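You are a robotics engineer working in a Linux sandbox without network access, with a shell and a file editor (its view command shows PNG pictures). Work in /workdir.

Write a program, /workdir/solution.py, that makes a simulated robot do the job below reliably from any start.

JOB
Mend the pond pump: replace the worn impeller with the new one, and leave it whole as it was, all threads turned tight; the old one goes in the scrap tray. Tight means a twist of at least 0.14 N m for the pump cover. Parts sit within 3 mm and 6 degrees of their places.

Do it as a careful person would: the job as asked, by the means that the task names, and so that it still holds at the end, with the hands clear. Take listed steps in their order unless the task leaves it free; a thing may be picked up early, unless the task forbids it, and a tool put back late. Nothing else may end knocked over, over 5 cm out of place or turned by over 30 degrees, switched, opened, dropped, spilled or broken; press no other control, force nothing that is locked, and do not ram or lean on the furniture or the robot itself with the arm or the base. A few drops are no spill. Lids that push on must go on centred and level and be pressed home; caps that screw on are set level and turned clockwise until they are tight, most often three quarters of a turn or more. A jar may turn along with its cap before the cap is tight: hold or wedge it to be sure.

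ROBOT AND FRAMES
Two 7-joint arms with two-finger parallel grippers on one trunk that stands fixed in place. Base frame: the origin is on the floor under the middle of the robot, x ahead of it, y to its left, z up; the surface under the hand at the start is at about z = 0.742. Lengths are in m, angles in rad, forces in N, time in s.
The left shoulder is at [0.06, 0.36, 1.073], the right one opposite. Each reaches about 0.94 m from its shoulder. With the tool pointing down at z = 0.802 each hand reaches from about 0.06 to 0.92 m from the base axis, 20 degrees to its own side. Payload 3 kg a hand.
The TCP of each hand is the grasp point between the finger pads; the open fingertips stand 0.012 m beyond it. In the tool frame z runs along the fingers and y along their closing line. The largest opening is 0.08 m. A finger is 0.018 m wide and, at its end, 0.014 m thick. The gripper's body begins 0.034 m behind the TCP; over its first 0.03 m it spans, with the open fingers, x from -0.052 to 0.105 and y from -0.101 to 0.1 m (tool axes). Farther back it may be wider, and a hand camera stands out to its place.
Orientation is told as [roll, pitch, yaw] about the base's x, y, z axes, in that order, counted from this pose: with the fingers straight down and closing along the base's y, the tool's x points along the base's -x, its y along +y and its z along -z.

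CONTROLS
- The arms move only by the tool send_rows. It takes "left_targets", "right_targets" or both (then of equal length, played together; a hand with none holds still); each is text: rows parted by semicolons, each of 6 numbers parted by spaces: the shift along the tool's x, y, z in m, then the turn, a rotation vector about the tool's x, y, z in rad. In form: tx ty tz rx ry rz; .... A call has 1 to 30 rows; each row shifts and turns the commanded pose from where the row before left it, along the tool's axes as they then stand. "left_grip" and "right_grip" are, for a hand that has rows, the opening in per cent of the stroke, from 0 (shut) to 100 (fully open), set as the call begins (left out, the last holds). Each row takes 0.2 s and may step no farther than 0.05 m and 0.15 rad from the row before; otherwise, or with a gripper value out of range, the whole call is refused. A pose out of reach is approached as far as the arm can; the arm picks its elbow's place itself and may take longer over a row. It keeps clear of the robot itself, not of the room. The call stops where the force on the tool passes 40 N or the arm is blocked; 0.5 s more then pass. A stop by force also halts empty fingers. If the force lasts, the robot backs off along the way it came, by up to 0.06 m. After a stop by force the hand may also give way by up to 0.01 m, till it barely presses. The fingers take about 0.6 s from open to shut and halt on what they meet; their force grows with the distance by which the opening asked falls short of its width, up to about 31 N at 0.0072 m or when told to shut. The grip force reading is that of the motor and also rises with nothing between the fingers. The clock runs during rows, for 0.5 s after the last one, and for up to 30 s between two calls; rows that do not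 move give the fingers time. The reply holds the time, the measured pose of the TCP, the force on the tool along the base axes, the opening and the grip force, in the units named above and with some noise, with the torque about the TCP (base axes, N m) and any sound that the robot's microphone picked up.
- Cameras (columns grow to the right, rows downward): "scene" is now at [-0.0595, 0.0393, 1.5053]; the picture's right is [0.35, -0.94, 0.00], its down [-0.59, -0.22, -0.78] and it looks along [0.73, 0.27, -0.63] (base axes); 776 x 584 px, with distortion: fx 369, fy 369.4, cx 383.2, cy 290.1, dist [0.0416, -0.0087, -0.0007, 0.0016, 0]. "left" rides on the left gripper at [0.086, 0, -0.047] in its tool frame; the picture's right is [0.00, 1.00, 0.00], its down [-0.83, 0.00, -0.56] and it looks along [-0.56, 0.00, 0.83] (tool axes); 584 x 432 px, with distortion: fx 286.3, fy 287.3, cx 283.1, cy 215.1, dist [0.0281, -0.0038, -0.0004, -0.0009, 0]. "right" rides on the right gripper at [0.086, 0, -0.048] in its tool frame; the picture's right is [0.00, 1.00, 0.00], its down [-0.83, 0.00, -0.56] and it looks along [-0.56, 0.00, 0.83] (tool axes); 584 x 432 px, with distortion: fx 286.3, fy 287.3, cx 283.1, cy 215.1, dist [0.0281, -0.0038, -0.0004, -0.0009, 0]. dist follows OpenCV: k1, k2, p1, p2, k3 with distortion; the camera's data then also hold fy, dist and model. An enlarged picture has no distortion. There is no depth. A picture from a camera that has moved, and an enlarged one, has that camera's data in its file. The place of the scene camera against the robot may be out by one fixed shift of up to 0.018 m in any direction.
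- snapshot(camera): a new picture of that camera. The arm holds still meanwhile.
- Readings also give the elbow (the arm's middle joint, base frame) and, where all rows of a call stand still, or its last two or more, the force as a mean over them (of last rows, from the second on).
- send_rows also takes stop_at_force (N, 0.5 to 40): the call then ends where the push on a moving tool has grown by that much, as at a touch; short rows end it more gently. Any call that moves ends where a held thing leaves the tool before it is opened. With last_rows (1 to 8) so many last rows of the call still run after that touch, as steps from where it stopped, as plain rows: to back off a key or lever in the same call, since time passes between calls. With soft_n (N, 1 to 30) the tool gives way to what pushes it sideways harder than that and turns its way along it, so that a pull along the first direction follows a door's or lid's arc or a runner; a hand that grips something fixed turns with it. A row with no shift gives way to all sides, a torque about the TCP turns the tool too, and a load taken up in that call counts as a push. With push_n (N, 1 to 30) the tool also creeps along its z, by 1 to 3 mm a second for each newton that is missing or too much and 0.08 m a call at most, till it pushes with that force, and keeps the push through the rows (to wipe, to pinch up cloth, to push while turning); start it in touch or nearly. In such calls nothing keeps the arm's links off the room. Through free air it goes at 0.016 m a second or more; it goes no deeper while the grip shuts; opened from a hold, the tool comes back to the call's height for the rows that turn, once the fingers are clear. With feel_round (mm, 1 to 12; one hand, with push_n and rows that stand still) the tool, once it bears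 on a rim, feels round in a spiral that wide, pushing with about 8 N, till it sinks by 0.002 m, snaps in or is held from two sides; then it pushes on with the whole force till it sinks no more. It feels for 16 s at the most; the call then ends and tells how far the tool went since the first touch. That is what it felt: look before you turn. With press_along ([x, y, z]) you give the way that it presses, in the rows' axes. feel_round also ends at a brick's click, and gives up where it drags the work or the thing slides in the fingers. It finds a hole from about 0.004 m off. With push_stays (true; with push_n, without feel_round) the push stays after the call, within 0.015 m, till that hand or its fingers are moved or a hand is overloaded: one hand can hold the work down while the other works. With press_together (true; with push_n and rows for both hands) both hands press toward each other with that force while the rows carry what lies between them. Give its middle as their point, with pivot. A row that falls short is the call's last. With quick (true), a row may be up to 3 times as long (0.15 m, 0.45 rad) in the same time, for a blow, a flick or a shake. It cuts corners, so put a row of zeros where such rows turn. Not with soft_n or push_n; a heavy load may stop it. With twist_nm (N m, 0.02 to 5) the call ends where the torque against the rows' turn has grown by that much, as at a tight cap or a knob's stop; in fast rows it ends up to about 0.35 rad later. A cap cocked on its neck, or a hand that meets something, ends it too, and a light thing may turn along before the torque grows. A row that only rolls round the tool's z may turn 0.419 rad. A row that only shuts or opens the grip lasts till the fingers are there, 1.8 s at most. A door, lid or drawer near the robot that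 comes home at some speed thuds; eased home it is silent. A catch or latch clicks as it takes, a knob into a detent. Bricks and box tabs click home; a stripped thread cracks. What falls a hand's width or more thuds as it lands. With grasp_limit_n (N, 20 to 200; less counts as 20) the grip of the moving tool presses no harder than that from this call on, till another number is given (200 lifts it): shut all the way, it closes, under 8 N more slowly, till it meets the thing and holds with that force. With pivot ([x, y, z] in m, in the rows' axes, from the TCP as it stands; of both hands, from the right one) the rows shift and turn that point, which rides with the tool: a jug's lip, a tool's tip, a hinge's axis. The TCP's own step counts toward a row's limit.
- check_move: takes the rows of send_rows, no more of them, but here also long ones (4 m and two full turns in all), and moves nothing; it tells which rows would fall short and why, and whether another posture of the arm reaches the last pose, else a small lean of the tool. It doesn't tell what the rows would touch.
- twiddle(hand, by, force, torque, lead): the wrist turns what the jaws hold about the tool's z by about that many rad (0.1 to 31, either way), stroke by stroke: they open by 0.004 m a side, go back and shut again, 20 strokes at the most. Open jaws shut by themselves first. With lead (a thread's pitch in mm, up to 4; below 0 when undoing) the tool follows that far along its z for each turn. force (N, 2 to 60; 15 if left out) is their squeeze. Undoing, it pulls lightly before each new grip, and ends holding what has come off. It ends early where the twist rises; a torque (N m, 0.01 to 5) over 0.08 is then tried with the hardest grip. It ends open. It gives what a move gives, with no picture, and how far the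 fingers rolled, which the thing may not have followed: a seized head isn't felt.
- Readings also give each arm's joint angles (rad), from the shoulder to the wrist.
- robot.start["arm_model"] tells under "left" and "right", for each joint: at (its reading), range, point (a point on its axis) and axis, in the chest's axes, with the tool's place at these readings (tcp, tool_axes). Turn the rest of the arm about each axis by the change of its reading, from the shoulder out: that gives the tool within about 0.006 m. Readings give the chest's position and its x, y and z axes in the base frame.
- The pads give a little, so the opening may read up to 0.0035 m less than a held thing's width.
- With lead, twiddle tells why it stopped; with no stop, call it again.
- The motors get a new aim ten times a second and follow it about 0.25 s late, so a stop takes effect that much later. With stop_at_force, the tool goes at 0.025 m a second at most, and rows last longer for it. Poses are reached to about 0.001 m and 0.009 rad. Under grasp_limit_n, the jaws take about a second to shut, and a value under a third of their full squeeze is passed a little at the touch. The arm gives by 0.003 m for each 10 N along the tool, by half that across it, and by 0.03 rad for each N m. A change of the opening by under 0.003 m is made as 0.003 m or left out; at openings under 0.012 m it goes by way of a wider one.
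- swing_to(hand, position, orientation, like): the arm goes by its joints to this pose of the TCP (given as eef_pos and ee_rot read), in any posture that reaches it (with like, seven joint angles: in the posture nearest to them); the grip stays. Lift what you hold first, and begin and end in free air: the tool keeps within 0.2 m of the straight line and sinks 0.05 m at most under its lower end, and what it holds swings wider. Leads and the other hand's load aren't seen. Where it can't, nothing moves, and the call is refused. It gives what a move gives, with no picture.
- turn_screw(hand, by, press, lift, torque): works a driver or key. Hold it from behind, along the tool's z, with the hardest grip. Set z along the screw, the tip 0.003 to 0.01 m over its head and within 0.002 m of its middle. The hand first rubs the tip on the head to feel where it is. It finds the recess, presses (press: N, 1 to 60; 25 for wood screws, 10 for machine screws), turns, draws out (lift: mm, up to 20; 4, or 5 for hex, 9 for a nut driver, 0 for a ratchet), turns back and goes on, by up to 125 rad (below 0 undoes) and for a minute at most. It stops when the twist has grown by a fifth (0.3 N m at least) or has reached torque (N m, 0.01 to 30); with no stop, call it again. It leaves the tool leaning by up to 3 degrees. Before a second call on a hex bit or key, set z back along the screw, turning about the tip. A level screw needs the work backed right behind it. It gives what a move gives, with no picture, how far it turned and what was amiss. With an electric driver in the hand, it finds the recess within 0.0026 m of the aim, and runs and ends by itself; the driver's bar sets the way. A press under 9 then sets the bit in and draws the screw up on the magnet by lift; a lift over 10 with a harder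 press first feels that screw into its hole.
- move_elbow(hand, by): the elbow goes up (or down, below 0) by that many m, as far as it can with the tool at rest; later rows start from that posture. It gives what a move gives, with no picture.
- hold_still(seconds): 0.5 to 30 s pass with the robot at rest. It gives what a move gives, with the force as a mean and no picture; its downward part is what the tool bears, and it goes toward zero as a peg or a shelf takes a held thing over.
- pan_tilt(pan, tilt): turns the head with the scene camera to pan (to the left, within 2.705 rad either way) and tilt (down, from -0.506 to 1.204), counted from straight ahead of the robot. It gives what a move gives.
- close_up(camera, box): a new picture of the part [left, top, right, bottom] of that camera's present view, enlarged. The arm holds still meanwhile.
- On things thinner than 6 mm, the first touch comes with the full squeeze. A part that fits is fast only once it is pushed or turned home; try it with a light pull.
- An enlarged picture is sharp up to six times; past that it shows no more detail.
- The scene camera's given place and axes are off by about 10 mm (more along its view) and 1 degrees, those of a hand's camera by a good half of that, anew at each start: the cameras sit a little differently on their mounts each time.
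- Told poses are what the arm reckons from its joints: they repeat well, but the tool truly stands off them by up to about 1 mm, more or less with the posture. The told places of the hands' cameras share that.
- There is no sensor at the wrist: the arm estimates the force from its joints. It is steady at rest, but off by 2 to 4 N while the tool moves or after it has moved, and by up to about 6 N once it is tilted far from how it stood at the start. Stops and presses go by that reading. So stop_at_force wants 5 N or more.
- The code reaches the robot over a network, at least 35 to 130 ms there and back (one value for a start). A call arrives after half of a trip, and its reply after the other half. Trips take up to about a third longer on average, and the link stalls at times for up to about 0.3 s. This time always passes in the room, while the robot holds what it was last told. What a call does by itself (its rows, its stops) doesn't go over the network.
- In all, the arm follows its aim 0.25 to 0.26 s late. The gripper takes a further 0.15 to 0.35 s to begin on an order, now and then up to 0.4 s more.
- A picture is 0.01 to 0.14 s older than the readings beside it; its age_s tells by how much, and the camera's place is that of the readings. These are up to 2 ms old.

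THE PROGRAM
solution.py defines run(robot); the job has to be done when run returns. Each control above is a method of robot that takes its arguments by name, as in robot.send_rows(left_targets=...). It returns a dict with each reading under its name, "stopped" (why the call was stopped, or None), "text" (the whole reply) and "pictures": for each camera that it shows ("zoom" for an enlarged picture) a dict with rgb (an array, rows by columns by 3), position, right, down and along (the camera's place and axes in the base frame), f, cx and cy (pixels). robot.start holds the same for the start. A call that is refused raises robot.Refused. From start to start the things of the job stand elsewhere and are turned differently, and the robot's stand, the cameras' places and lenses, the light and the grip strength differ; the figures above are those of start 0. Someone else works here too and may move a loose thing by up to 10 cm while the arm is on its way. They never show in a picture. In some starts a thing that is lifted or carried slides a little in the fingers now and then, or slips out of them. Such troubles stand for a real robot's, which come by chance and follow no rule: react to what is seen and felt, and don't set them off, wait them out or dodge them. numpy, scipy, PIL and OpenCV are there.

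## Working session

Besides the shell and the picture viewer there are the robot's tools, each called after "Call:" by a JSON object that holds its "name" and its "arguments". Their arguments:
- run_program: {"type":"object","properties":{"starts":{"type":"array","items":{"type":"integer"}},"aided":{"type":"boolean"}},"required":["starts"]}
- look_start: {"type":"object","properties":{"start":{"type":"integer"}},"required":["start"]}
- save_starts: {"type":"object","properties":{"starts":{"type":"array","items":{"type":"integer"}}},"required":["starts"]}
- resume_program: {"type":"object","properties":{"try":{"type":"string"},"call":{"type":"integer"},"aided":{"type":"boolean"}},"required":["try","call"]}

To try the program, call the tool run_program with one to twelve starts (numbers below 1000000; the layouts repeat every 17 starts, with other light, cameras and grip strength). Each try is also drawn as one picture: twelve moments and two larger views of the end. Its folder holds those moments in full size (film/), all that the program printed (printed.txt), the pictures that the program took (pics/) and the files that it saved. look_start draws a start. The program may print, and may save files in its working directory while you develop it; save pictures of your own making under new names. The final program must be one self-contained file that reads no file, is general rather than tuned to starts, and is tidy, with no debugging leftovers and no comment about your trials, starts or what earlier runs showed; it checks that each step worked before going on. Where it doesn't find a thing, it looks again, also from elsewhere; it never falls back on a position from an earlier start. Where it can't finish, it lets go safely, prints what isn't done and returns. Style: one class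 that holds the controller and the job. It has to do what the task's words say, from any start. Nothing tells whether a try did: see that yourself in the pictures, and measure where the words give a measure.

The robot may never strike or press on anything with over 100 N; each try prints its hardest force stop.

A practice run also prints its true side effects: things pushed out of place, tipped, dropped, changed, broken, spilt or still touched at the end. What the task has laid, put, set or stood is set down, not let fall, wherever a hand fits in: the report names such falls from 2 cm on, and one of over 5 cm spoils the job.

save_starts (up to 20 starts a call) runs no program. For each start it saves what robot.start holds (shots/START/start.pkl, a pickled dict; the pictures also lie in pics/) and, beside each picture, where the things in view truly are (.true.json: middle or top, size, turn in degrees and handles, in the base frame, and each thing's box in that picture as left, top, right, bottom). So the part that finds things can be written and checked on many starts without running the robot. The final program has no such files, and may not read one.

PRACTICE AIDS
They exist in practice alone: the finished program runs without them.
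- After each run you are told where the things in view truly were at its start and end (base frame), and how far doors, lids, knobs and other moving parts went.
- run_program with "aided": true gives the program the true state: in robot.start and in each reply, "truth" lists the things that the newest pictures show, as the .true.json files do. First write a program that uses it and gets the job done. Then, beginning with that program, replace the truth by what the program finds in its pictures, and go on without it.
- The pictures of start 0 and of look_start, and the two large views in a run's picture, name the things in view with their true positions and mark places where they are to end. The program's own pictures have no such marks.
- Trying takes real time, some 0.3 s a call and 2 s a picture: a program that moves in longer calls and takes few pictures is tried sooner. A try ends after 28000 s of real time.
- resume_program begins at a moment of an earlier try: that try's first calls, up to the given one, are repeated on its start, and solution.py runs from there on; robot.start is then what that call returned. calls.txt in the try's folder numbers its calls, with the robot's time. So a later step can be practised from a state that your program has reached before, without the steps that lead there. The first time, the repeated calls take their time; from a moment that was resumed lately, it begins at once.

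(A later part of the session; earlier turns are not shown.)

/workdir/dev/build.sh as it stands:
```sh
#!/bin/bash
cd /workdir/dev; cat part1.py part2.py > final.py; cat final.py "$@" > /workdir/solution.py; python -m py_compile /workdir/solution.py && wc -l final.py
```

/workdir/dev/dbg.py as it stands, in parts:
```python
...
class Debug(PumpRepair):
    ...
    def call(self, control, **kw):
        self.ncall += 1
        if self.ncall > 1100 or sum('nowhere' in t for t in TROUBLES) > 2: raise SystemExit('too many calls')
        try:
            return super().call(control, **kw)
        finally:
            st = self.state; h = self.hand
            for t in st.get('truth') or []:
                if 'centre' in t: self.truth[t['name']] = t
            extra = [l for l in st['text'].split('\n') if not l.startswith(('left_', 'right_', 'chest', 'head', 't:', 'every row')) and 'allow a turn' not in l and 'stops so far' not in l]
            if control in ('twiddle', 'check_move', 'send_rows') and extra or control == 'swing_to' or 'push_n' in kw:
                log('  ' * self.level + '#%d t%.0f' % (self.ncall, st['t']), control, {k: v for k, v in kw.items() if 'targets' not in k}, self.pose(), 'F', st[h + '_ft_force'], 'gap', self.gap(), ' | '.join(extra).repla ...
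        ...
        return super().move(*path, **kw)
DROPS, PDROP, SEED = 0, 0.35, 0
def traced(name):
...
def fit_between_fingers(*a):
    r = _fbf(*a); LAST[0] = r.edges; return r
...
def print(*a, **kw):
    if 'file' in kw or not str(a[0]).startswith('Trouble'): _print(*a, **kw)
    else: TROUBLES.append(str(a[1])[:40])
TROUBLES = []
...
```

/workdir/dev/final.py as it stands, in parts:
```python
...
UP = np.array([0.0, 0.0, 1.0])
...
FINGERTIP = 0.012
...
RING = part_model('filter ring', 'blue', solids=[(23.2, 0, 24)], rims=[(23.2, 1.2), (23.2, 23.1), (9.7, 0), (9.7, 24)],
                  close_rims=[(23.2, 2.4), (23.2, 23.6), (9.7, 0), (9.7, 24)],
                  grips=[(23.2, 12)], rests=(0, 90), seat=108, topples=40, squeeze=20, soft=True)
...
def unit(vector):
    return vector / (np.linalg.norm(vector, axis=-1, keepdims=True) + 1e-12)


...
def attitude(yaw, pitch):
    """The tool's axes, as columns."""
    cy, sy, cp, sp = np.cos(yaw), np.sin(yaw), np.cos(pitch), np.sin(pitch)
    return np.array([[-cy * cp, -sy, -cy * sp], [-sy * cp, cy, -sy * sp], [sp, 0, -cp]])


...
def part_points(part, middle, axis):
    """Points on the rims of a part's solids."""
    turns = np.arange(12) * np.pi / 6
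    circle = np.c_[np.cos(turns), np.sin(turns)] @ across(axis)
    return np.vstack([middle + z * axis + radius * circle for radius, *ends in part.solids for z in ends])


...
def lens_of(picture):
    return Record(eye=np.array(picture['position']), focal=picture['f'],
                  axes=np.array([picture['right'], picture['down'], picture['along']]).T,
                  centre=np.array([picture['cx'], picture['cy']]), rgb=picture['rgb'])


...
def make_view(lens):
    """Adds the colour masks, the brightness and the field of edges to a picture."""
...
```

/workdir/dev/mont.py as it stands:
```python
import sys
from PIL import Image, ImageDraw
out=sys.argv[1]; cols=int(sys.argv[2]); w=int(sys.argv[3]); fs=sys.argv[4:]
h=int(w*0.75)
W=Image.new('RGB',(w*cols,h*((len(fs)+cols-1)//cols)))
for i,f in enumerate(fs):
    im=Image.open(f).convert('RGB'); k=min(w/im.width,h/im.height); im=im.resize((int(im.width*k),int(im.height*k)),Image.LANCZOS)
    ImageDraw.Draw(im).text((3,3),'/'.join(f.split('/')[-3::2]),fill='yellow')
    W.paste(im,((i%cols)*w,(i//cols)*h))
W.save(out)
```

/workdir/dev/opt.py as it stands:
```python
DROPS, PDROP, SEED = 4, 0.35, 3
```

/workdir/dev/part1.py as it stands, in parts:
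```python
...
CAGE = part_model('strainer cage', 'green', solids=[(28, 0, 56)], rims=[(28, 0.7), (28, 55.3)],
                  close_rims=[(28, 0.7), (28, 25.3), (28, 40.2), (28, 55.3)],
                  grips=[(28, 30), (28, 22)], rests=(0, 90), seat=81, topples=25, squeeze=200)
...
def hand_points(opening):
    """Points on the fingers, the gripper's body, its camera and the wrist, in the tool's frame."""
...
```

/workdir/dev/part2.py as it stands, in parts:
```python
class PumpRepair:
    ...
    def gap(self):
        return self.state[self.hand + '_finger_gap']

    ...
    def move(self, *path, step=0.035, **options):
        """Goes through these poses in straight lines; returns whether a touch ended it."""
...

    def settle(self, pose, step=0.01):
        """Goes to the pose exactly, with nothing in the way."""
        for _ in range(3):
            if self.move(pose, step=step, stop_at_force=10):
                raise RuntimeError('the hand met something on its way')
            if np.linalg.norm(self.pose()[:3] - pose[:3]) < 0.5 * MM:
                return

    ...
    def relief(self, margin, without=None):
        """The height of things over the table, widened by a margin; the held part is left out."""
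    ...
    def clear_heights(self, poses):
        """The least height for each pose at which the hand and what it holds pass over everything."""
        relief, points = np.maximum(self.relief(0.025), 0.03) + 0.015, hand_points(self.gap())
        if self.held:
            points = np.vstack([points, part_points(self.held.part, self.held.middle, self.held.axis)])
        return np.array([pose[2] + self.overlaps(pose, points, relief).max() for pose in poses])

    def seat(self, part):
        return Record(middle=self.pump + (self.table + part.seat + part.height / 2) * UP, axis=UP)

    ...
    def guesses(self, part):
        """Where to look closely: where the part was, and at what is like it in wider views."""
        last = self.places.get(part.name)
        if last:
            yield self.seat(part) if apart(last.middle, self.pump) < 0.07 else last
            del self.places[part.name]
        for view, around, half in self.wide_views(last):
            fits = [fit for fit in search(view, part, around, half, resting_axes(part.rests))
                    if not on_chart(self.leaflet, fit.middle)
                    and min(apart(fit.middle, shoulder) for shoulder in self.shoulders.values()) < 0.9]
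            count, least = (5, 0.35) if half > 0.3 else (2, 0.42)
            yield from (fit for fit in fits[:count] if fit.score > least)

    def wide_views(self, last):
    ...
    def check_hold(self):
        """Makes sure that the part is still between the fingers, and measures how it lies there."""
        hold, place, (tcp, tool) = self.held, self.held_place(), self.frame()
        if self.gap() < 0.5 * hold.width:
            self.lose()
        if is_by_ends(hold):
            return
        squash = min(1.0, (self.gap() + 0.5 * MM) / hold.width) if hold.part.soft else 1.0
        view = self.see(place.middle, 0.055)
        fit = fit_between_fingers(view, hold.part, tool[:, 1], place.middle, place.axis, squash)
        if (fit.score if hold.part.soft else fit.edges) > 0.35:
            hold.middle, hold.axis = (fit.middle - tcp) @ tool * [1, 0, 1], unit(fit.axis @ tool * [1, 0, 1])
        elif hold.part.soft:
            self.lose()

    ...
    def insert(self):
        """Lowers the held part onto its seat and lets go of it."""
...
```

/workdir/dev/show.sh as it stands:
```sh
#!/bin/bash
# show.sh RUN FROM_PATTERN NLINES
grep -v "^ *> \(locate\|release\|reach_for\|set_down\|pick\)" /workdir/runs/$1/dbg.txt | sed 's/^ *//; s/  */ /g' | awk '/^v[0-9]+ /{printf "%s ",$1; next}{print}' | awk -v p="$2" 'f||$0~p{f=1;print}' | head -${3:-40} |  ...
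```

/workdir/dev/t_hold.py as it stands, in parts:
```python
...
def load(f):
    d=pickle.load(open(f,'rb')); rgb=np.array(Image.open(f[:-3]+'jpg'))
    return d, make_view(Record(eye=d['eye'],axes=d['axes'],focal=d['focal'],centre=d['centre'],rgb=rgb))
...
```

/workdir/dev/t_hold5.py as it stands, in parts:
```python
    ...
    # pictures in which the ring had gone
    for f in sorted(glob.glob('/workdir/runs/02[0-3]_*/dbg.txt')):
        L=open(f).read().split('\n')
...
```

```bash
cd /workdir/runs; grep -H "passed its limit" 02[2-9]_*/dbg.txt | grep "#[0-9]* t" | sed 's/  */ /g; s/\/dbg.txt//; s/stopped in row/row/; s/the force on the tool passed its limit//; s/(the readings.*//' | cut -c1-220; echo; ls -d 02[2-9]_* | wc -l; grep -c "left the tool" 02[2-9]_*/dbg.txt | tr '\n' ' ' | sed 's/\/dbg.txt//g'
```

```text
025_start43: #354 t754 send_rows {'right_grip': np.float64(53.99999999999999), 'grasp_limit_n': 20} [ 0.5717 -0.1761 0.7594 1.836 -0.005 ] F [-0.7, 1.1, 1.1] gap 0.0435 stops so far: 1, the hardest at 40 N | row 2 (right
029_start51: #534 t1128 send_rows {'left_grip': np.float64(53.99999999999999), 'grasp_limit_n': 20} [ 0.5375 -0.1322 0.7595 0.005 -0.005 ] F [-0.6, -0.2, 1.8] gap 0.0428 row 1 (left hand):  at 40 N 
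029_start52: #332 t701 send_rows {'stop_at_force': 10} [ 0.6307 -0.0367 0.766 1.8336 0.2491] F [0.5, -0.9, -2.4] gap 0.0675 row 8 (right hand):  at 87 N 

43
022_start1:1 022_start12:2 022_start15:3 022_start5:1 022_start6:2 022_start8:1 023_start19:0 023_start21:1 023_start24:0 023_start26:2 023_start27:0 023_start28:4 023_start31:1 023_start33:3 024_start34:1 024_start35:1 024_start37:1 024_start39:2 024_start40:6 024_start42:1 024_start46:3 024_start47:4 025_start36:0 025_start38:1 025_start41:0 025_start43:1 025_start44:1 025_start45:1 025_start48:1 025_start49:1 025_start50:2 025_start54:2 029_start36:1 029_start41:2 029_start50:2 029_start51:3 029_start52:1 029_start56:0 029_start57:2 029_start59:1 
```

```bash
cd /workdir/dev; cp part1.py part1_v029.py; cp part2.py part2_v029.py; python - <<'E'
s=open('part2.py').read()
old='''    def settle(self, pose, step=0.01):
        """Goes to the pose exactly, with nothing in the way."""
        for _ in range(3):
            if self.move(pose, step=step, stop_at_force=10):
'''
new='''    def settle(self, pose):
        """Goes to the pose exactly, and so slowly that whatever has come into the way is only touched."""
        for _ in range(3):
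            if self.move(pose, step=0.0025, stop_at_force=10):
'''
assert old in s; s=s.replace(old,new)
old='''        relief, points = np.maximum(self.relief(0.025), 0.03) + 0.015, hand_points(self.gap())
'''
new='''        relief = np.maximum(self.relief(0.025), 0.03 if self.held else CAGE.height) + 0.015
        points = hand_points(self.gap())
'''
assert old in s; s=s.replace(old,new)
open('part2.py','w').write(s)
E
grep -n "settle(" part2.py; ./build.sh; python -m pyflakes /workdir/solution.py 2>&1 | head
```

```text
89:    def settle(self, pose):
405:        self.settle(grasp.pose)
465:        self.settle(pose + 0.012 * RISE)
498:        self.settle(np.r_[home[:2], self.pose()[2] - 0.005, home[3:]])
1254 final.py
python3.13: No module named pyflakes
```

Call:
{"name": "run_program", "arguments": {"starts": [100,101,102,103,104,105,106,107,108]}}

```text
start 100: the program ran to its end; ended at 697 s after 320 calls; force stops 0; side effects: none; picture: runs/030_start100/film.png
truly, at the start (base frame, m): new impeller middle [0.748, 0.041, 0.769], turned -78.0 degrees; filter ring middle [0.72, -0.05, 0.862], turned -90.0 degrees; pump cover middle [0.72, -0.05, 0.847], turned -90.0 degrees; strainer cage middle [0.72, -0.05, 0.851], turned -90.0 degrees; scrap tray top [0.653, 0.231, 0.746], turned -104.0 degrees; scrap tray middle [0.653, 0.231, 0.757], turned -104.0 degrees; spares holder middle [0.73, -0.217, 0.76], turned -56.0 degrees
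truly, at the end (base frame, m): new impeller middle [0.72, -0.05, 0.818], turned -108.0 degrees; filter ring middle [0.72, -0.05, 0.862], turned -92.0 degrees; pump cover middle [0.72, -0.05, 0.847], turned 91.0 degrees; strainer cage middle [0.72, -0.05, 0.851], turned -91.0 degrees; worn impeller middle [0.659, 0.225, 0.773], turned -90.0 degrees; scrap tray top [0.653, 0.231, 0.746], turned -104.0 degrees
The pump is mended.

start 101: the program ran to its end; ended at 631 s after 294 calls; force stops 0; side effects: none; picture: runs/030_start101/film.png
truly, at the start (base frame, m): new impeller middle [0.625, -0.23, 0.769], turned -34.0 degrees; filter ring middle [0.57, -0.1, 0.862], turned -90.0 degrees; pump cover middle [0.57, -0.1, 0.847], turned -90.0 degrees; strainer cage middle [0.57, -0.1, 0.851], turned -90.0 degrees; scrap tray top [0.614, 0.178, 0.746], turned -62.0 degrees; scrap tray middle [0.614, 0.178, 0.757], turned -62.0 degrees; spares holder middle [0.491, -0.263, 0.76], turned -95.0 degrees; pond pump leaflet middle [0.85, 0.0, 0.875], turned -94.0 degrees
truly, at the end (base frame, m): filter ring middle [0.57, -0.1, 0.862], turned -93.0 degrees; pump cover middle [0.57, -0.1, 0.847], turned 68.0 degrees; strainer cage middle [0.57, -0.1, 0.851], turned -90.0 degrees; worn impeller middle [0.611, 0.181, 0.773], turned -89.0 degrees; scrap tray top [0.614, 0.178, 0.746], turned -62.0 degrees; spares holder middle [0.491, -0.263, 0.76], turned -95.0 degrees
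The pump is mended.

start 102: the program ran to its end; ended at 642 s after 290 calls; force stops 0; side effects: none; picture: runs/030_start102/film.png
truly, at the start (base frame, m): new impeller middle [0.668, -0.037, 0.769], turned 158.0 degrees; filter ring middle [0.77, 0.05, 0.862], turned -90.0 degrees; pump cover middle [0.77, 0.05, 0.847], turned -90.0 degrees; strainer cage middle [0.77, 0.05, 0.851], turned -90.0 degrees; scrap tray top [0.651, 0.285, 0.746], turned -60.0 degrees; scrap tray middle [0.651, 0.285, 0.757], turned -60.0 degrees; spares holder middle [0.755, -0.159, 0.76], turned -65.0 degrees
truly, at the end (base frame, m): new impeller middle [0.77, 0.05, 0.818], turned 158.0 degrees; filter ring middle [0.77, 0.05, 0.862], turned -88.0 degrees; pump cover middle [0.77, 0.05, 0.847], turned -78.0 degrees; strainer cage middle [0.77, 0.05, 0.851], turned -90.0 degrees; worn impeller middle [0.658, 0.28, 0.773], turned -90.0 degrees; scrap tray top [0.651, 0.285, 0.746], turned -60.0 degrees
The pump is mended.

start 103: the program ran to its end; ended at 883 s after 372 calls; force stops 0; side effects: none; picture: runs/030_start103/film.png
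truly, at the start (base frame, m): new impeller middle [0.816, -0.241, 0.769], turned 70.0 degrees; filter ring middle [0.77, -0.1, 0.862], turned -90.0 degrees; pump cover middle [0.77, -0.1, 0.847], turned -90.0 degrees; strainer cage middle [0.77, -0.1, 0.851], turned -90.0 degrees; scrap tray top [0.674, 0.157, 0.746], turned -72.0 degrees; spares holder middle [0.667, -0.292, 0.76], turned -67.0 degrees; scrap tray middle [0.674, 0.157, 0.757], turned -72.0 degrees
truly, at the end (base frame, m): new impeller middle [0.816, -0.241, 0.769], turned 70.0 degrees; filter ring middle [0.77, -0.1, 0.862], turned -89.0 degrees; pump cover middle [0.77, -0.1, 0.847], turned -90.0 degrees; strainer cage middle [0.58, -0.108, 0.77], turned -92.0 degrees; scrap tray top [0.674, 0.157, 0.746], turned -72.0 degrees
Trouble: the filter ring slipped from the fingers
Trouble: the filter ring is nowhere to be seen
Trouble: the filter ring is nowhere to be seen
Trouble: the filter ring is nowhere to be seen
Trouble: the filter ring is nowhere to be seen
Trouble: the filter ring is nowhere to be seen
Trouble: the filter ring is nowhere to be seen
Trouble: the filter ring is nowhere to be seen
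Trouble: the filter ring is nowhere to be seen
Not done: take off the filter ring, unscrew the pump cover, put the worn impeller in the scrap tray, fit the new impeller, screw the pump cover tight, fit the filter ring, press the strainer cage home

start 104: the program ran to its end; ended at 698 s after 320 calls; force stops 0; side effects: none; picture: runs/030_start104/film.png
truly, at the start (base frame, m): new impeller middle [0.562, -0.165, 0.769], turned 164.0 degrees; filter ring middle [0.67, -0.05, 0.862], turned -90.0 degrees; pump cover middle [0.67, -0.05, 0.847], turned -90.0 degrees; strainer cage middle [0.67, -0.05, 0.851], turned -90.0 degrees; scrap tray top [0.739, 0.189, 0.746], turned -54.0 degrees; spares holder middle [0.674, -0.206, 0.76], turned -87.0 degrees; scrap tray middle [0.739, 0.189, 0.757], turned -54.0 degrees
truly, at the end (base frame, m): new impeller middle [0.67, -0.05, 0.818], turned 164.0 degrees; filter ring middle [0.67, -0.05, 0.862], turned -89.0 degrees; pump cover middle [0.67, -0.05, 0.847], turned 90.0 degrees; strainer cage middle [0.67, -0.05, 0.851], turned -90.0 degrees; worn impeller middle [0.744, 0.188, 0.773], turned -90.0 degrees; scrap tray top [0.739, 0.189, 0.746], turned -54.0 degrees
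The pump is mended.

start 105: the program ran to its end; ended at 740 s after 343 calls; force stops 0; side effects: none; picture: runs/030_start105/film.png
truly, at the start (base frame, m): new impeller middle [0.608, -0.239, 0.755], turned 137.0 degrees; filter ring middle [0.77, 0.0, 0.862], turned -90.0 degrees; pump cover middle [0.77, 0.0, 0.847], turned -90.0 degrees; strainer cage middle [0.77, 0.0, 0.851], turned -90.0 degrees; scrap tray top [0.676, 0.297, 0.746], turned -57.0 degrees; scrap tray middle [0.676, 0.297, 0.757], turned -57.0 degrees; spares holder middle [0.673, -0.153, 0.76], turned -126.0 degrees
truly, at the end (base frame, m): filter ring middle [0.77, 0.0, 0.862], turned -90.0 degrees; pump cover middle [0.77, 0.0, 0.847], turned 90.0 degrees; strainer cage middle [0.77, 0.0, 0.851], turned -91.0 degrees; worn impeller middle [0.691, 0.288, 0.773], turned -86.0 degrees; scrap tray top [0.676, 0.297, 0.746], turned -57.0 degrees
The pump is mended.

start 106: the program ran to its end; ended at 792 s after 362 calls; force stops 0; side effects: none; picture: runs/030_start106/film.png
truly, at the start (base frame, m): new impeller middle [0.619, -0.073, 0.769], turned 45.0 degrees; filter ring middle [0.72, 0.0, 0.862], turned -90.0 degrees; pump cover middle [0.72, 0.0, 0.847], turned -90.0 degrees; strainer cage middle [0.72, 0.0, 0.851], turned -90.0 degrees; scrap tray top [0.575, 0.257, 0.746], turned -87.0 degrees; spares holder middle [0.638, -0.209, 0.76], turned -111.0 degrees; scrap tray middle [0.575, 0.257, 0.757], turned -87.0 degrees
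truly, at the end (base frame, m): new impeller middle [0.72, 0.001, 0.818], turned 45.0 degrees; filter ring middle [0.72, 0.0, 0.862], turned -88.0 degrees; pump cover middle [0.72, 0.0, 0.847], turned 78.0 degrees; strainer cage middle [0.72, 0.0, 0.851], turned 159.0 degrees; worn impeller middle [0.563, 0.242, 0.773], turned -89.0 degrees; scrap tray top [0.575, 0.258, 0.746], turned -88.0 degrees; scrap tray middle [0.575, 0.258, 0.757], turned -88.0 degrees
Trouble: the strainer cage slipped from the fingers
The pump is mended.

start 107: the program ran to its end; ended at 620 s after 286 calls; force stops 0; side effects: none; picture: runs/030_start107/film.png
truly, at the start (base frame, m): new impeller middle [0.538, -0.364, 0.769], turned 7.0 degrees; filter ring middle [0.67, -0.15, 0.862], turned -90.0 degrees; pump cover middle [0.67, -0.15, 0.847], turned -90.0 degrees; strainer cage middle [0.67, -0.15, 0.851], turned -90.0 degrees; scrap tray top [0.723, 0.023, 0.746], turned -67.0 degrees; spares holder middle [0.585, -0.377, 0.76], turned -116.0 degrees; scrap tray middle [0.723, 0.023, 0.757], turned -67.0 degrees
truly, at the end (base frame, m): filter ring middle [0.67, -0.151, 0.862], turned -90.0 degrees; pump cover middle [0.67, -0.15, 0.847], turned 89.0 degrees; strainer cage middle [0.67, -0.15, 0.851], turned -90.0 degrees; worn impeller middle [0.728, 0.022, 0.773], turned -90.0 degrees; scrap tray top [0.723, 0.023, 0.746], turned -67.0 degrees; spares holder middle [0.585, -0.377, 0.76], turned -116.0 degrees
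The pump is mended.

start 108: the program ran to its end; ended at 775 s after 342 calls; force stops 1, the hardest at 40 N; side effects: none; picture: runs/030_start108/film.png
truly, at the start (base frame, m): new impeller middle [0.823, -0.146, 0.769], turned -33.0 degrees; filter ring middle [0.77, 0.0, 0.862], turned -90.0 degrees; pump cover middle [0.77, 0.0, 0.847], turned -90.0 degrees; strainer cage middle [0.77, 0.0, 0.851], turned -90.0 degrees; scrap tray top [0.84, 0.198, 0.746], turned -112.0 degrees; spares holder middle [0.622, -0.062, 0.76], turned -91.0 degrees; scrap tray middle [0.84, 0.198, 0.757], turned -112.0 degrees
truly, at the end (base frame, m): new impeller middle [0.77, -0.001, 0.818], turned -49.0 degrees; filter ring middle [0.769, 0.0, 0.862], turned -98.0 degrees; pump cover middle [0.77, 0.0, 0.847], turned -90.0 degrees; strainer cage middle [0.77, 0.0, 0.851], turned -88.0 degrees; worn impeller middle [0.828, 0.2, 0.773], turned -90.0 degrees; scrap tray top [0.84, 0.198, 0.746], turned -112.0 degrees
Trouble: stopped in row 8 (left hand): the force on the tool passed its limit at 40 N (the readings are from after the stop); the commanded pose is now the measured one
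The pump is mended.
```

```bash
cd /workdir/runs/030_start103; ls pics | head -70 | tr '\n' ' '; sed -n 70,115p calls.txt | tr '\n' ';' | cut -c1-1500
```

```text
000_left.json 000_left.png 000_right.json 000_right.png 000_scene.json 000_scene.png 005_scene.json 005_scene.png 006_zoom.json 006_zoom.png 010_zoom.json 010_zoom.png 024_zoom.json 024_zoom.png 027_zoom.json 027_zoom.png 029_zoom.json 029_zoom.png 032_zoom.json 032_zoom.png 034_zoom.json 034_zoom.png 038_zoom.json 038_zoom.png 048_zoom.json 048_zoom.png 050_zoom.json 050_zoom.png 053_zoom.json 053_zoom.png 055_zoom.json 055_zoom.png 058_zoom.json 058_zoom.png 061_zoom.json 061_zoom.png 067_zoom.json 067_zoom.png 068_zoom.json 068_zoom.png 071_zoom.json 071_zoom.png 073_zoom.json 073_zoom.png 077_zoom.json 077_zoom.png 087_zoom.json 087_zoom.png 090_zoom.json 090_zoom.png 102_zoom.json 102_zoom.png 105_zoom.json 105_zoom.png 118_zoom.json 118_zoom.png 123_zoom.json 123_zoom.png 131_zoom.json 131_zoom.png 134_zoom.json 134_zoom.png 136_zoom.json 136_zoom.png 140_zoom.json 140_zoom.png 142_zoom.json 142_zoom.png 145_zoom.json 145_zoom.png 70 162.2 s close_up;71 166.3 s send_rows;72 167.5 s send_rows;73 168.8 s send_rows;74 170.3 s send_rows;75 172.1 s send_rows;76 173.6 s send_rows;77 175.0 s send_rows;78 176.8 s send_rows;79 178.2 s send_rows;80 178.3 s close_up;81 179.7 s send_rows;82 183.0 s send_rows;83 183.1 s close_up;84 184.9 s send_rows;85 186.5 s send_rows;86 191.9 s send_rows;87 193.2 s send_rows;88 195.1 s send_rows;89 196.3 s send_rows;90 197.7 s send_rows;91 200.6 s send_rows;92 202.1 s send_rows;93 203.5 s send_rows;94 203.6 s close_up;95 204.0 s check_move;96 205.7 s send_rows;97 209.8 s send_rows;98 209.9 s close_up;99 212.7 s hold_still;100 214.5 s send_rows;101 216.0 s send_rows;102 217.8 s send_rows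;103 219.6 s send_rows;104 221.0 s send_rows;105 221.1 s close_up;106 222.8 s send_rows;107 225.0 s send_rows;108 225.1 s close_up;109 231.0 s send_rows;110 231.1 s close_up;111 238.0 s send_rows;112 239.2 s send_rows;113 239.3 s close_up;114 245.9 s send_rows;115 246.0 s close_up;
```

View /workdir/runs/030_start103/film.png

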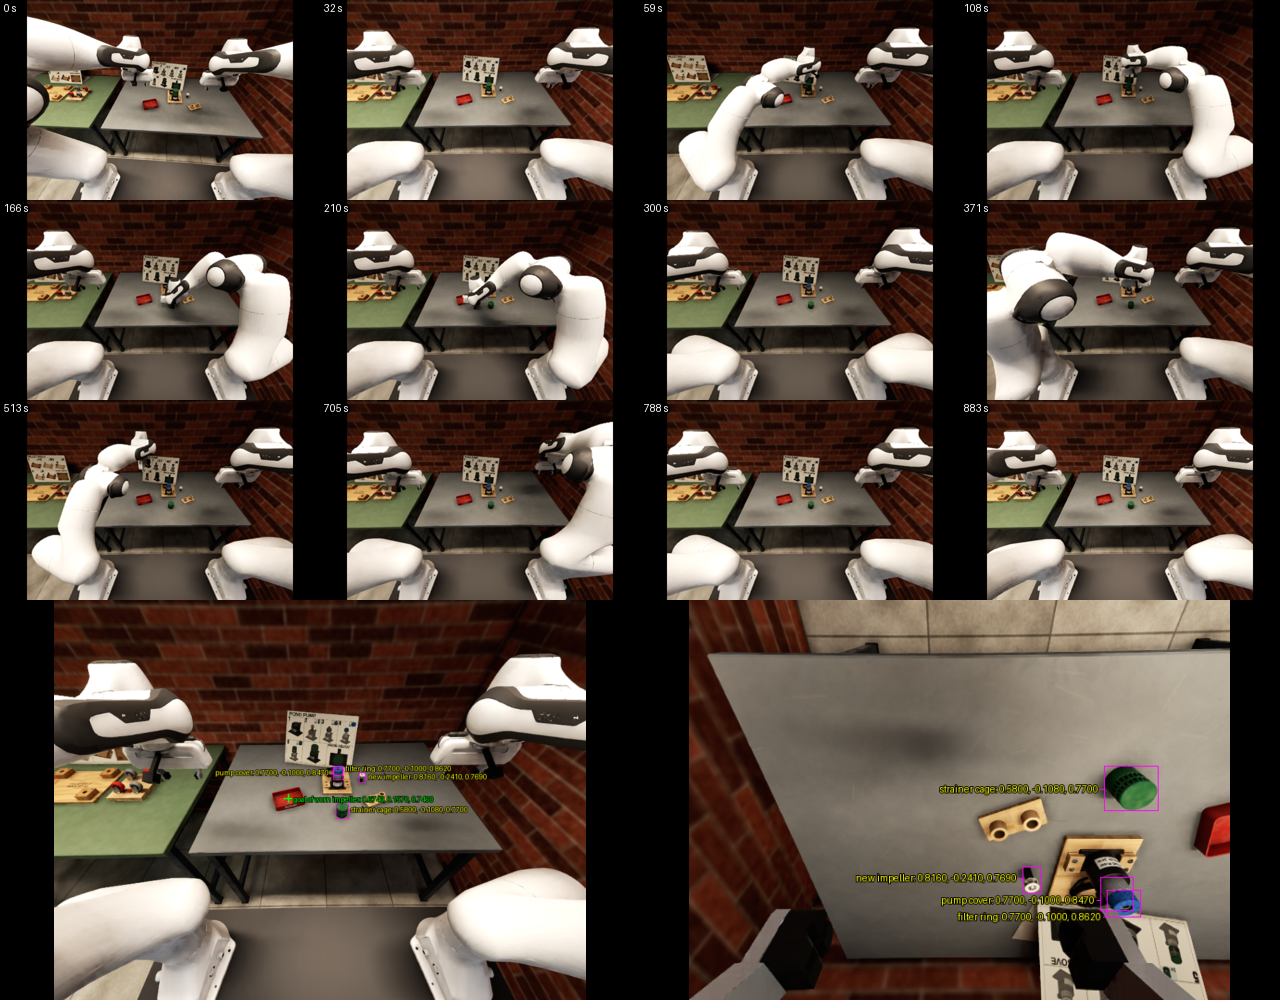

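```bash
cd /workdir/runs/030_start103; ls pics/*.png | sed -n 19,30p | tr '\n' ' '; python /workdir/dev/mont.py /tmp/m.png 4 380 pics/087_zoom.png pics/090_zoom.png pics/102_zoom.png pics/105_zoom.png 2>&1; grep -n "close_up" calls.txt | sed -n 14,26p | tr '\n' ';'
```

```text
pics/067_zoom.png pics/068_zoom.png pics/071_zoom.png pics/073_zoom.png pics/077_zoom.png pics/087_zoom.png pics/090_zoom.png pics/102_zoom.png pics/105_zoom.png pics/118_zoom.png pics/123_zoom.png pics/131_zoom.png 47:47 102.7 s close_up;51:51 115.2 s close_up;52:52 115.5 s close_up;54:54 128.8 s close_up;56:56 135.0 s close_up;59:59 141.2 s close_up;67:67 158.3 s close_up;70:70 162.2 s close_up;80:80 178.3 s close_up;83:83 183.1 s close_up;94:94 203.6 s close_up;98:98 209.9 s close_up;105:105 221.1 s close_up;
```

View /tmp/m.png

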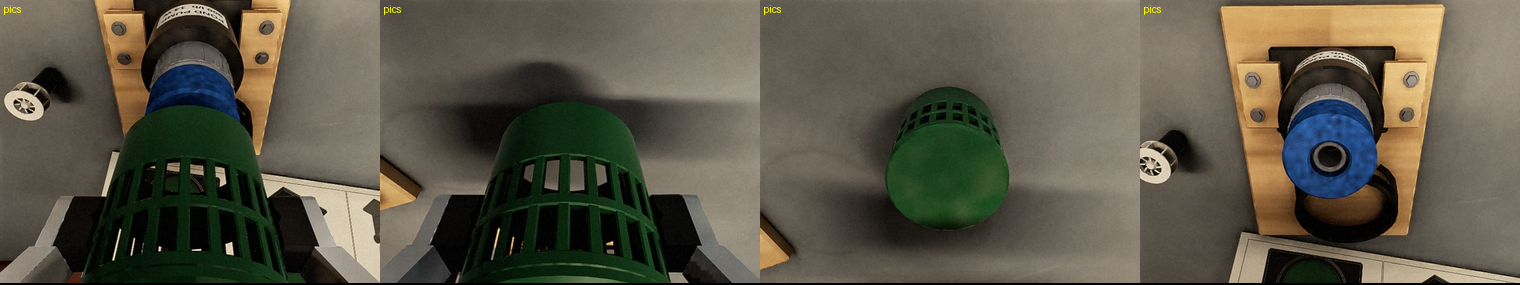

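```bash
cd /workdir/runs/030_start103; python /workdir/dev/mont.py /tmp/m.png 3 480 pics/118_zoom.png pics/123_zoom.png pics/131_zoom.png 2>&1
```

```text
(no output)
```

View /tmp/m.png

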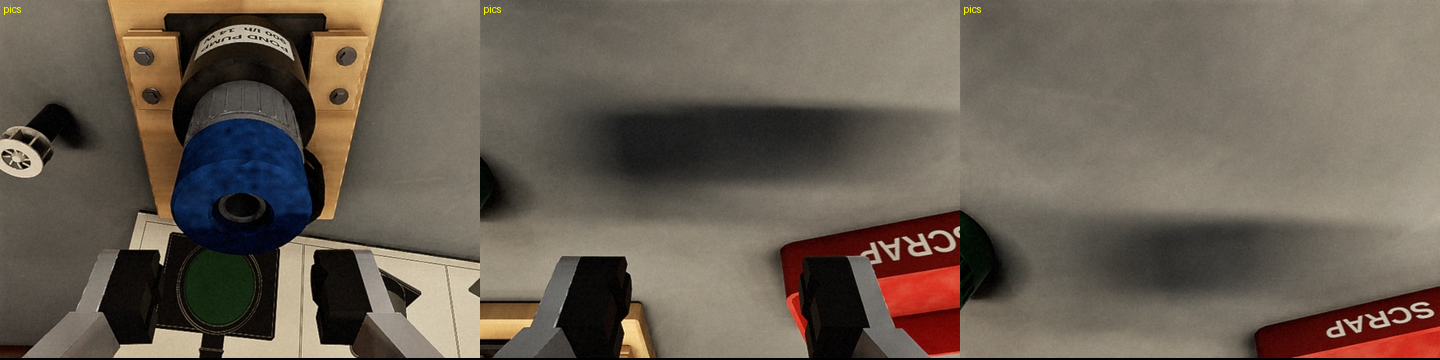

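```bash
cd /workdir/dev; python - <<'E'
s=open('dbg.py').read()
s=s.replace("sum('nowhere' in t for t in TROUBLES) > 2","sum('nowhere' in t for t in TROUBLES) > NOWHERE")
s=s.replace("DROPS, PDROP, SEED = 0, 0.35, 0","DROPS, PDROP, SEED, NOWHERE = 0, 0.35, 0, 2")
open('dbg.py','w').write(s)
E
echo "NOWHERE = 0" > opt.py; ./build.sh dbg.py opt.py; grep -h "close_on 0.04[2-5]" /workdir/runs/02*/dbg.txt | awk '{print $3, $4}' | sort | uniq -c | sort -k2,2n -k3,3n | awk '{printf "%s:%s/%s ", $1,$2,$3}' | cut -c1-2500
```

```text
1254 final.py
1:0.0421/1.1 1:0.0421/1.9 1:0.0421/2.0 1:0.0422/2.1 1:0.0423/1.5 1:0.0424/0.5 3:0.0425/1.2 1:0.0425/1.6 1:0.0426/1.6 1:0.0428/0.7 1:0.0428/1.6 1:0.0429/4.4 2:0.0432/0.7 1:0.0432/0.9 1:0.0432/1.0 1:0.0432/1.2 1:0.0432/1.3 2:0.0432/1.4 1:0.0432/1.7 1:0.0432/1.8 1:0.0433/0.5 2:0.0433/1.3 1:0.0433/1.5 1:0.0433/1.7 1:0.0433/1.8 1:0.0434/1.1 2:0.0434/1.2 1:0.0434/1.7 2:0.0434/1.9 1:0.0434/2.4 1:0.0434/3.6 1:0.0435/0.5 1:0.0435/1.0 2:0.0435/1.1 1:0.0435/1.3 1:0.0436/1.4 1:0.0436/1.7 1:0.0436/1.8 1:0.0436/2.0 1:0.0436/2.1 1:0.0436/2.8 1:0.0437/1.0 1:0.044/7.5 1:0.0441/3.2 1:0.0442/1.0 1:0.0442/5.0 1:0.0455/10.7 
```

Call:
{"name": "run_program", "arguments": {"starts": [103], "aided": true}}

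```text
start 103: the program ran to its end; ended at 678 s after 301 calls; force stops 0; side effects: none; picture: runs/031_start103/film.png
truly, at the start (base frame, m): new impeller middle [0.816, -0.241, 0.769], turned 70.0 degrees; filter ring middle [0.77, -0.1, 0.862], turned -90.0 degrees; pump cover middle [0.77, -0.1, 0.847], turned -90.0 degrees; strainer cage middle [0.77, -0.1, 0.851], turned -90.0 degrees; scrap tray top [0.674, 0.157, 0.746], turned -72.0 degrees; spares holder middle [0.667, -0.292, 0.76], turned -67.0 degrees; scrap tray middle [0.674, 0.157, 0.757], turned -72.0 degrees
truly, at the end (base frame, m): new impeller middle [0.77, -0.101, 0.818], turned 70.0 degrees; filter ring middle [0.77, -0.101, 0.862], turned -85.0 degrees; pump cover middle [0.77, -0.1, 0.847], turned 89.0 degrees; strainer cage middle [0.77, -0.1, 0.851], turned -90.0 degrees; worn impeller middle [0.668, 0.136, 0.773], turned -90.0 degrees; scrap tray top [0.674, 0.157, 0.746], turned -72.0 degrees
The pump is mended.
2 troubles ['the filter ring slipped from the fingers']
```

```bash
cd /workdir/dev; ./show.sh 031_start103 "take_off.*filter ring" 42 200
```

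```text
> take_off #79 t176 filter ring
v022 < inspect filter ring ([ 0.7694 -0.1008 0.862 ] tilt 0.0 hd 0 sc 0.00) -> ([ 0.7696 -0.1009 0.8615] tilt 0.5 hd 173 sc 0.93) TRUE err [-0.4 -0.9 -0.5] tilt 0
< choose_grasp right grasp([ 0.7694 -0.1008 0.8665 0. 0. ] w46 m[0. 0. 5.] a[ 0. 0. -1.]) clash -30.5
< close_on 0.0464 10.2
#88 t197 send_rows {} [ 0.7695 -0.1007 0.9038 -0.005 0.002 ] F [0.4, -1.7, -1.0] gap 0.0432 stopped in row 4 (right hand): the held thing left the tool; the commanded pose is now the measured one 
!! pick #88: RuntimeError('the filter ring slipped from the fingers') right [ 0.7695 -0.1007 0.9038 -0.005 0.002 ] gap 0.0432 q [0.278, 0.846, 0.106, 1.223, -0.089, 1.079, 0.396]
> get_clear #88 t197 
> take_off #92 t205 filter ring
v023 < inspect filter ring ([ 0.7694 -0.1008 0.862 ] tilt 0.0 hd 0 sc 0.00) -> ([ 0.7694 -0.1015 0.8614] tilt 0.5 hd -165 sc 0.94) TRUE err [-0.6 -1.5 -0.6] tilt 0
< choose_grasp right grasp([ 0.7694 -0.1008 0.8664 0. 0. ] w46 m[0. 0. 5.] a[ 0. 0. -1.]) clash -30.4
< close_on 0.0464 10.0
v024 < check_hold m [-0.3 -0. 4.9] a [ 0.006 0. -1. ] sc 0.54 gap 0.0464 TRUE err [-1.3 0.1 0.5] tilt 0
< choose_setting right [0.528 0.036 0.742] [0.5278 0.036 0.759 0. 0.0087]
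v025 < check_hold m [-0.4 -0. 4.9] a [ 0.007 0. -1. ] sc 0.62 gap 0.0464 TRUE err [-1.3 -0.1 -0.4] tilt 1
> take_off #115 t246 filter ring
v026 < inspect filter ring ([0.528 0.036 0.754] tilt 0.0 hd -180 sc 0.00) -> ([0.5283 0.0355 0.7532] tilt 0.5 hd 172 sc 0.95) TRUE err [-0.7 -0.5 -0.8] tilt 0
> take_off #118 t249 pump cover
v027 < inspect pump cover ([ 0.7694 -0.1008 0.8465] tilt 0.0 hd 0 sc 0.00) -> ([ 0.7693 -0.101 0.8457] tilt 0.2 hd 28 sc 0.86) TRUE err [-0.7 -1. -1.3] tilt 0
< choose_grasp right grasp([ 0.7694 -0.1008 0.8412 0. 0. ] w47 m[ 0. 0. -4.5] a[ 0. 0. -1.]) clash -6.2
< close_on 0.047 29.8
#127 t303 twiddle {'hand': 'right', 'by': -14, 'force': 30, 'lead': -2.0} [ 0.7691 -0.0999 0.8499 4.0162 -0.002 ] F [1.1, -1.5, -1.8] gap 0.0474 fingers rolled: -10.297 | strokes: 4 | stopped: it has 
v028 < check_hold m [-1.2 0. -4.9] a [-0.015 0. -1. ] sc 0.72 gap 0.0474 TRUE err [-1.4 -0.8 -0.7] tilt 1
< choose_setting right [ 0.552 -0.396 0.742] [ 0.5508 -0.396 0.7606 0. -0.0175]
v029 < check_hold m [-0.4 -0. -4.4] a [-0.025 0. -1. ] sc 0.67 gap 0.0474 TRUE err [ 0.5 0. -1.1] tilt 1
#137 t326 send_rows {'stop_at_force': 6} [ 0.5515 -0.3964 0.7609 -0.002 -0.029 ] F [0.0, -1.5, -1.3] gap 0.0474 stopped in row 6 (right hand): TOUCH's line, as fa 
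> take_off #140 t331 pump cover
v030 < inspect pump cover ([ 0.552 -0.396 0.7655] tilt 0.0 hd 180 sc 0.00) -> ([ 0.5511 -0.3971 0.7646] tilt 0.3 hd 3 sc 0.75) TRUE err [-0.9 -1.1 -0.4] tilt 0
> scrap #143 t334 
v031 v032 < inspect worn impeller ([ 0.7694 -0.1008 0.8175] tilt 0.0 hd 0 sc 0.00) -> ([ 0.7708 -0.1007 0.8167] tilt 2.0 hd -165 sc 0.80) TRUE err [ 0.8 -0.7 -1.3] tilt 0
< choose_grasp right grasp([ 0.7694 -0.1008 0.8412 0. 0. ] w31 m[ 0. 0. 24.5] a[ 0. 0. -1.]) clash -6.2
< close_on 0.0304 17.5
v033 < check_hold m [-1.1 -0. 23.3] a [ 0.005 -0. -1. ] sc 0.50 gap 0.0304 TRUE err [ 0.4 -0.4 0.5] tilt 1
< choose_setting right [0.668 0.136 0.746] [0.6669 0.136 0.7958 0. 0. ]
v034 < check_hold m [-1.1 -0. 23.6] a [ 0.007 -0. -1. ] sc 0.56 gap 0.0304 TRUE err [-0.1 -0.2 0.1] tilt 0
v035 #164 t375 send_rows {'stop_at_force': 6} [0.6677 0.1359 0.7962 0.002 0.009 ] F [-1.5, -2.3, -1.0] gap 0.0304 stopped in row 7 (right hand): TOUCH's line, as fa 
> scrap #167 t380 
v036 v037 < inspect worn impeller ([0.668 0.136 0.7725] tilt 0.0 hd 0 sc 0.00) -> ([0.6676 0.135 0.7724] tilt 0.2 hd 128 sc 0.88) TRUE err [-0.4 -1. -0.6] tilt 0
> put_on #175 t400 new impeller
v038 < inspect new impeller ([ 0.8155 -0.242 0.7689] tilt 0.2 hd 168 sc 0.89) -> ([ 0.8155 -0.2418 0.7685] tilt 0.3 hd 159 sc 0.90) TRUE err [-0.5 -0.8 -0.5] tilt 0
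< choose_grasp right grasp([ 0.8154 -0.2418 0.793 0. 0. ] w31 m[-0.1 -0. 24.5] a[ 0.01 0. -1. ]) clash -39.0
v039 < close_on 0.0304 17.7
v040 < check_hold m [-0.7 -0. 25.1] a [ 0.005 0. -1. ] sc 0.68 gap 0.0304 TRUE err [0.2 0.3 0.1] tilt 0
```

```bash
cd /workdir/dev; python - <<'E'
s=open('part2.py').read()
old='''        if (fit.score if hold.part.soft else fit.edges) > 0.35:
            hold.middle, hold.axis = (fit.middle - tcp) @ tool * [1, 0, 1], unit(fit.axis @ tool * [1, 0, 1])
'''
new='''        middle, axis = (fit.middle - tcp) @ tool * [1, 0, 1], unit(fit.axis @ tool * [1, 0, 1])
        at_the_fingers = part_points(hold.part, middle, axis)[:, 2].min() < FINGERTIP
        if at_the_fingers and (fit.score if hold.part.soft else fit.edges) > 0.35:
            hold.middle, hold.axis = middle, axis
'''
assert old in s; s=s.replace(old,new)
old='''        """Where to look closely: where the part was, and at what is like it in wider views."""'''
new='''        """Where to look closely: where the part was, at what is like it in wider views, and at its seat."""'''
assert old in s; s=s.replace(old,new)
old='''            yield from (fit for fit in fits[:count] if fit.score > least)
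'''
new=old+'''        yield self.seat(part)
'''
assert old in s; s=s.replace(old,new)
open('part2.py','w').write(s)
E
echo "NOWHERE = 1" > opt.py; ./build.sh dbg.py opt.py
cat > t_103.py <<'E'
import json, numpy as np, sys
sys.path.insert(0,'/workdir/dev')
from final import *
from PIL import Image
R='/workdir/runs/030_start103/pics/'
p=json.load(open(R+'118_zoom.json')); p['rgb']=np.array(Image.open(R+'118_zoom.png').convert('RGB'))
print({k:v for k,v in p.items() if k!='rgb'})
p['f']=p.get('f',p.get('fx'))
view=make_view(lens_of(p))
tool=attitude(0,0); tcp=view.eye-tool@[0.086,0,-0.048]
fit=fit_between_fingers(view,RING,tool[:,1],tcp+tool@[0,0,0.005],UP,0.94)
m=(fit.middle-tcp)@tool; print(tcp, m, fit.score, part_points(RING,m,fit.axis@tool)[:,2].min())
E
python t_103.py
```

```text
1257 final.py
{'position': [0.6832, -0.1016, 0.9506], 'right': [-0.0022, 1.0, -0.0078], 'down': [0.8283, 0.0062, 0.5603], 'along': [0.5603, -0.0051, -0.8282], 'f': 392.3, 'cx': 296.7, 'cy': 144.1, 'age_s': 0.094}
[ 0.7692 -0.1016  0.9026] [ 0.00533978 -0.00135993  0.03055943] 0.6511601093641128 0.017808056486946493
```

Call:
{"name": "run_program", "arguments": {"starts": [108], "aided": true}}

```text
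start 108: the program ran to its end; ended at 735 s after 323 calls; force stops 0; side effects: none; picture: runs/032_start108/film.png
truly, at the start (base frame, m): new impeller middle [0.823, -0.146, 0.769], turned -33.0 degrees; filter ring middle [0.77, 0.0, 0.862], turned -90.0 degrees; pump cover middle [0.77, 0.0, 0.847], turned -90.0 degrees; strainer cage middle [0.77, 0.0, 0.851], turned -90.0 degrees; scrap tray top [0.84, 0.198, 0.746], turned -112.0 degrees; spares holder middle [0.622, -0.062, 0.76], turned -91.0 degrees; scrap tray middle [0.84, 0.198, 0.757], turned -112.0 degrees
truly, at the end (base frame, m): new impeller middle [0.77, -0.001, 0.818], turned -49.0 degrees; filter ring middle [0.77, -0.001, 0.862], turned -105.0 degrees; pump cover middle [0.77, 0.0, 0.847], turned -92.0 degrees; strainer cage middle [0.77, 0.0, 0.851], turned -91.0 degrees; worn impeller middle [0.828, 0.201, 0.773], turned -90.0 degrees; scrap tray top [0.84, 0.198, 0.746], turned -112.0 degrees
The pump is mended.
0 troubles []
```

```bash
cd /workdir/runs/030_start108; n=$(grep -n hold_still calls.txt | head -1 | cut -d: -f1); sed -n "$((n-12)),$((n+8))p" calls.txt | tr '\n' ';'; echo; cd /workdir/dev; ./show.sh 032_start108 "take_off.*cage" 8 200; grep -h "heard: pop" /workdir/runs/02[2-9]*/dbg.txt | sed 's/.*F \[/[/; s/ gap.*//' | tr '\n' ' ' | cut -c1-600
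```

```text
218 508.1 s send_rows;219 509.3 s send_rows;220 511.2 s send_rows;221 513.0 s send_rows;222 514.5 s send_rows;223 514.6 s close_up;224 519.6 s send_rows;225 519.7 s close_up;226 521.6 s send_rows;227 522.8 s send_rows;228 524.0 s send_rows;229 526.3 s send_rows;230 528.9 s hold_still;231 530.6 s send_rows;232 532.0 s send_rows;233 532.2 s close_up;234 532.7 s check_move;235 537.4 s send_rows;236 537.5 s close_up;237 541.6 s send_rows;238 543.3 s send_rows;
> take_off #53 t130 strainer cage
v017 < inspect strainer cage ([ 0.7698 -0.0013 0.8511] tilt 0.0 hd 0 sc 0.00) -> ([ 0.7696 -0.001 0.8512] tilt 0.2 hd -157 sc 0.77) TRUE err [-0.4 -1. 0.2] tilt 0
< choose_grasp left grasp([ 0.7698 -0.0013 0.8582 0. 0. ] w56 m[0. 0. 7.] a[ 0. 0. -1.]) clash -18.1
< close_on 0.0559 32.4
#64 t161 send_rows {} [ 0.7695 -0.0012 0.8739 0.007 0. ] F [-1.2, -0.7, 0.8] gap 0.0559 heard: pop ['heard: pop']
v018 < check_hold m [-0.2 -0. 7. ] a [-0.002 -0. -1. ] sc 0.56 gap 0.0561 TRUE err [-0.3 -0.3 -1. ] tilt 0
< choose_setting left [0.6 0.132 0.7421] [0.5998 0.132 0.7771 0. 0. ]
v019 < check_hold m [-1.9 -0. 8.9] a [-0.033 0. -0.999] sc 0.75 gap 0.0561 TRUE err [ 1.5 0. -1.9] tilt 0
[0.0, 0.1, -1.6] [-0.4, 0.6, 0.7] [0.9, -0.1, -1.7] [-0.7, -0.2, -0.6] [0.0, 1.3, -0.3] [-1.2, 0.6, 1.7] [-0.9, -0.7, 0.0] [-1.1, -0.8, 0.0] [0.2, 1.3, 0.4] [-0.1, -0.2, -1.5] [0.0, 0.0, -0.8] [0.1, -1.5, -0.7] [-0.5, 0.0, -0.6] [-1.6, 0.8, -1.9] [-0.6, 1.0, 0.6] [0.0, 0.8, -0.1] [-0.7, -0.2, -0.6] [0.0, 1.6, 0.1] [0.1, -0.4, -1.0] [0.5, -0.2, -1.8] [-2.1, 0.6, 1.5] [-0.5, -0.7, -2.5] [0.4, 0.9, 0.3] [-0.6, -0.6, -3.3] [-2.8, 0.7, -1.9] [-0.4, 0.6, 0.3] [0.1, -0.2, 2.8] [0.0, -0.5, -1.8] [-1.6, -1.4, 1.7] [1.0, -0.3, -1.8] [-1.0, 1.2, -2.0] [-3.0, 0.7, 0.0] [0.3, 1.4, 1.2] [-1.5, 0.5, -0.6] [0
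```

```bash
cd /workdir/runs/030_start108; k=$(head -225 calls.txt | grep -c "close_up\|snapshot"); echo $k; fs=$(ls pics/*zoom.png pics/005_scene.png | sort | sed -n "$((k-3)),$((k+2))p"); echo $fs; python /workdir/dev/mont.py /tmp/m.png 3 480 $fs
```

```text
50
pics/253_zoom.png pics/261_zoom.png pics/263_zoom.png pics/271_zoom.png pics/275_zoom.png pics/285_zoom.pngls: cannot access 'pics/005_scene.png': No such file or directory
```

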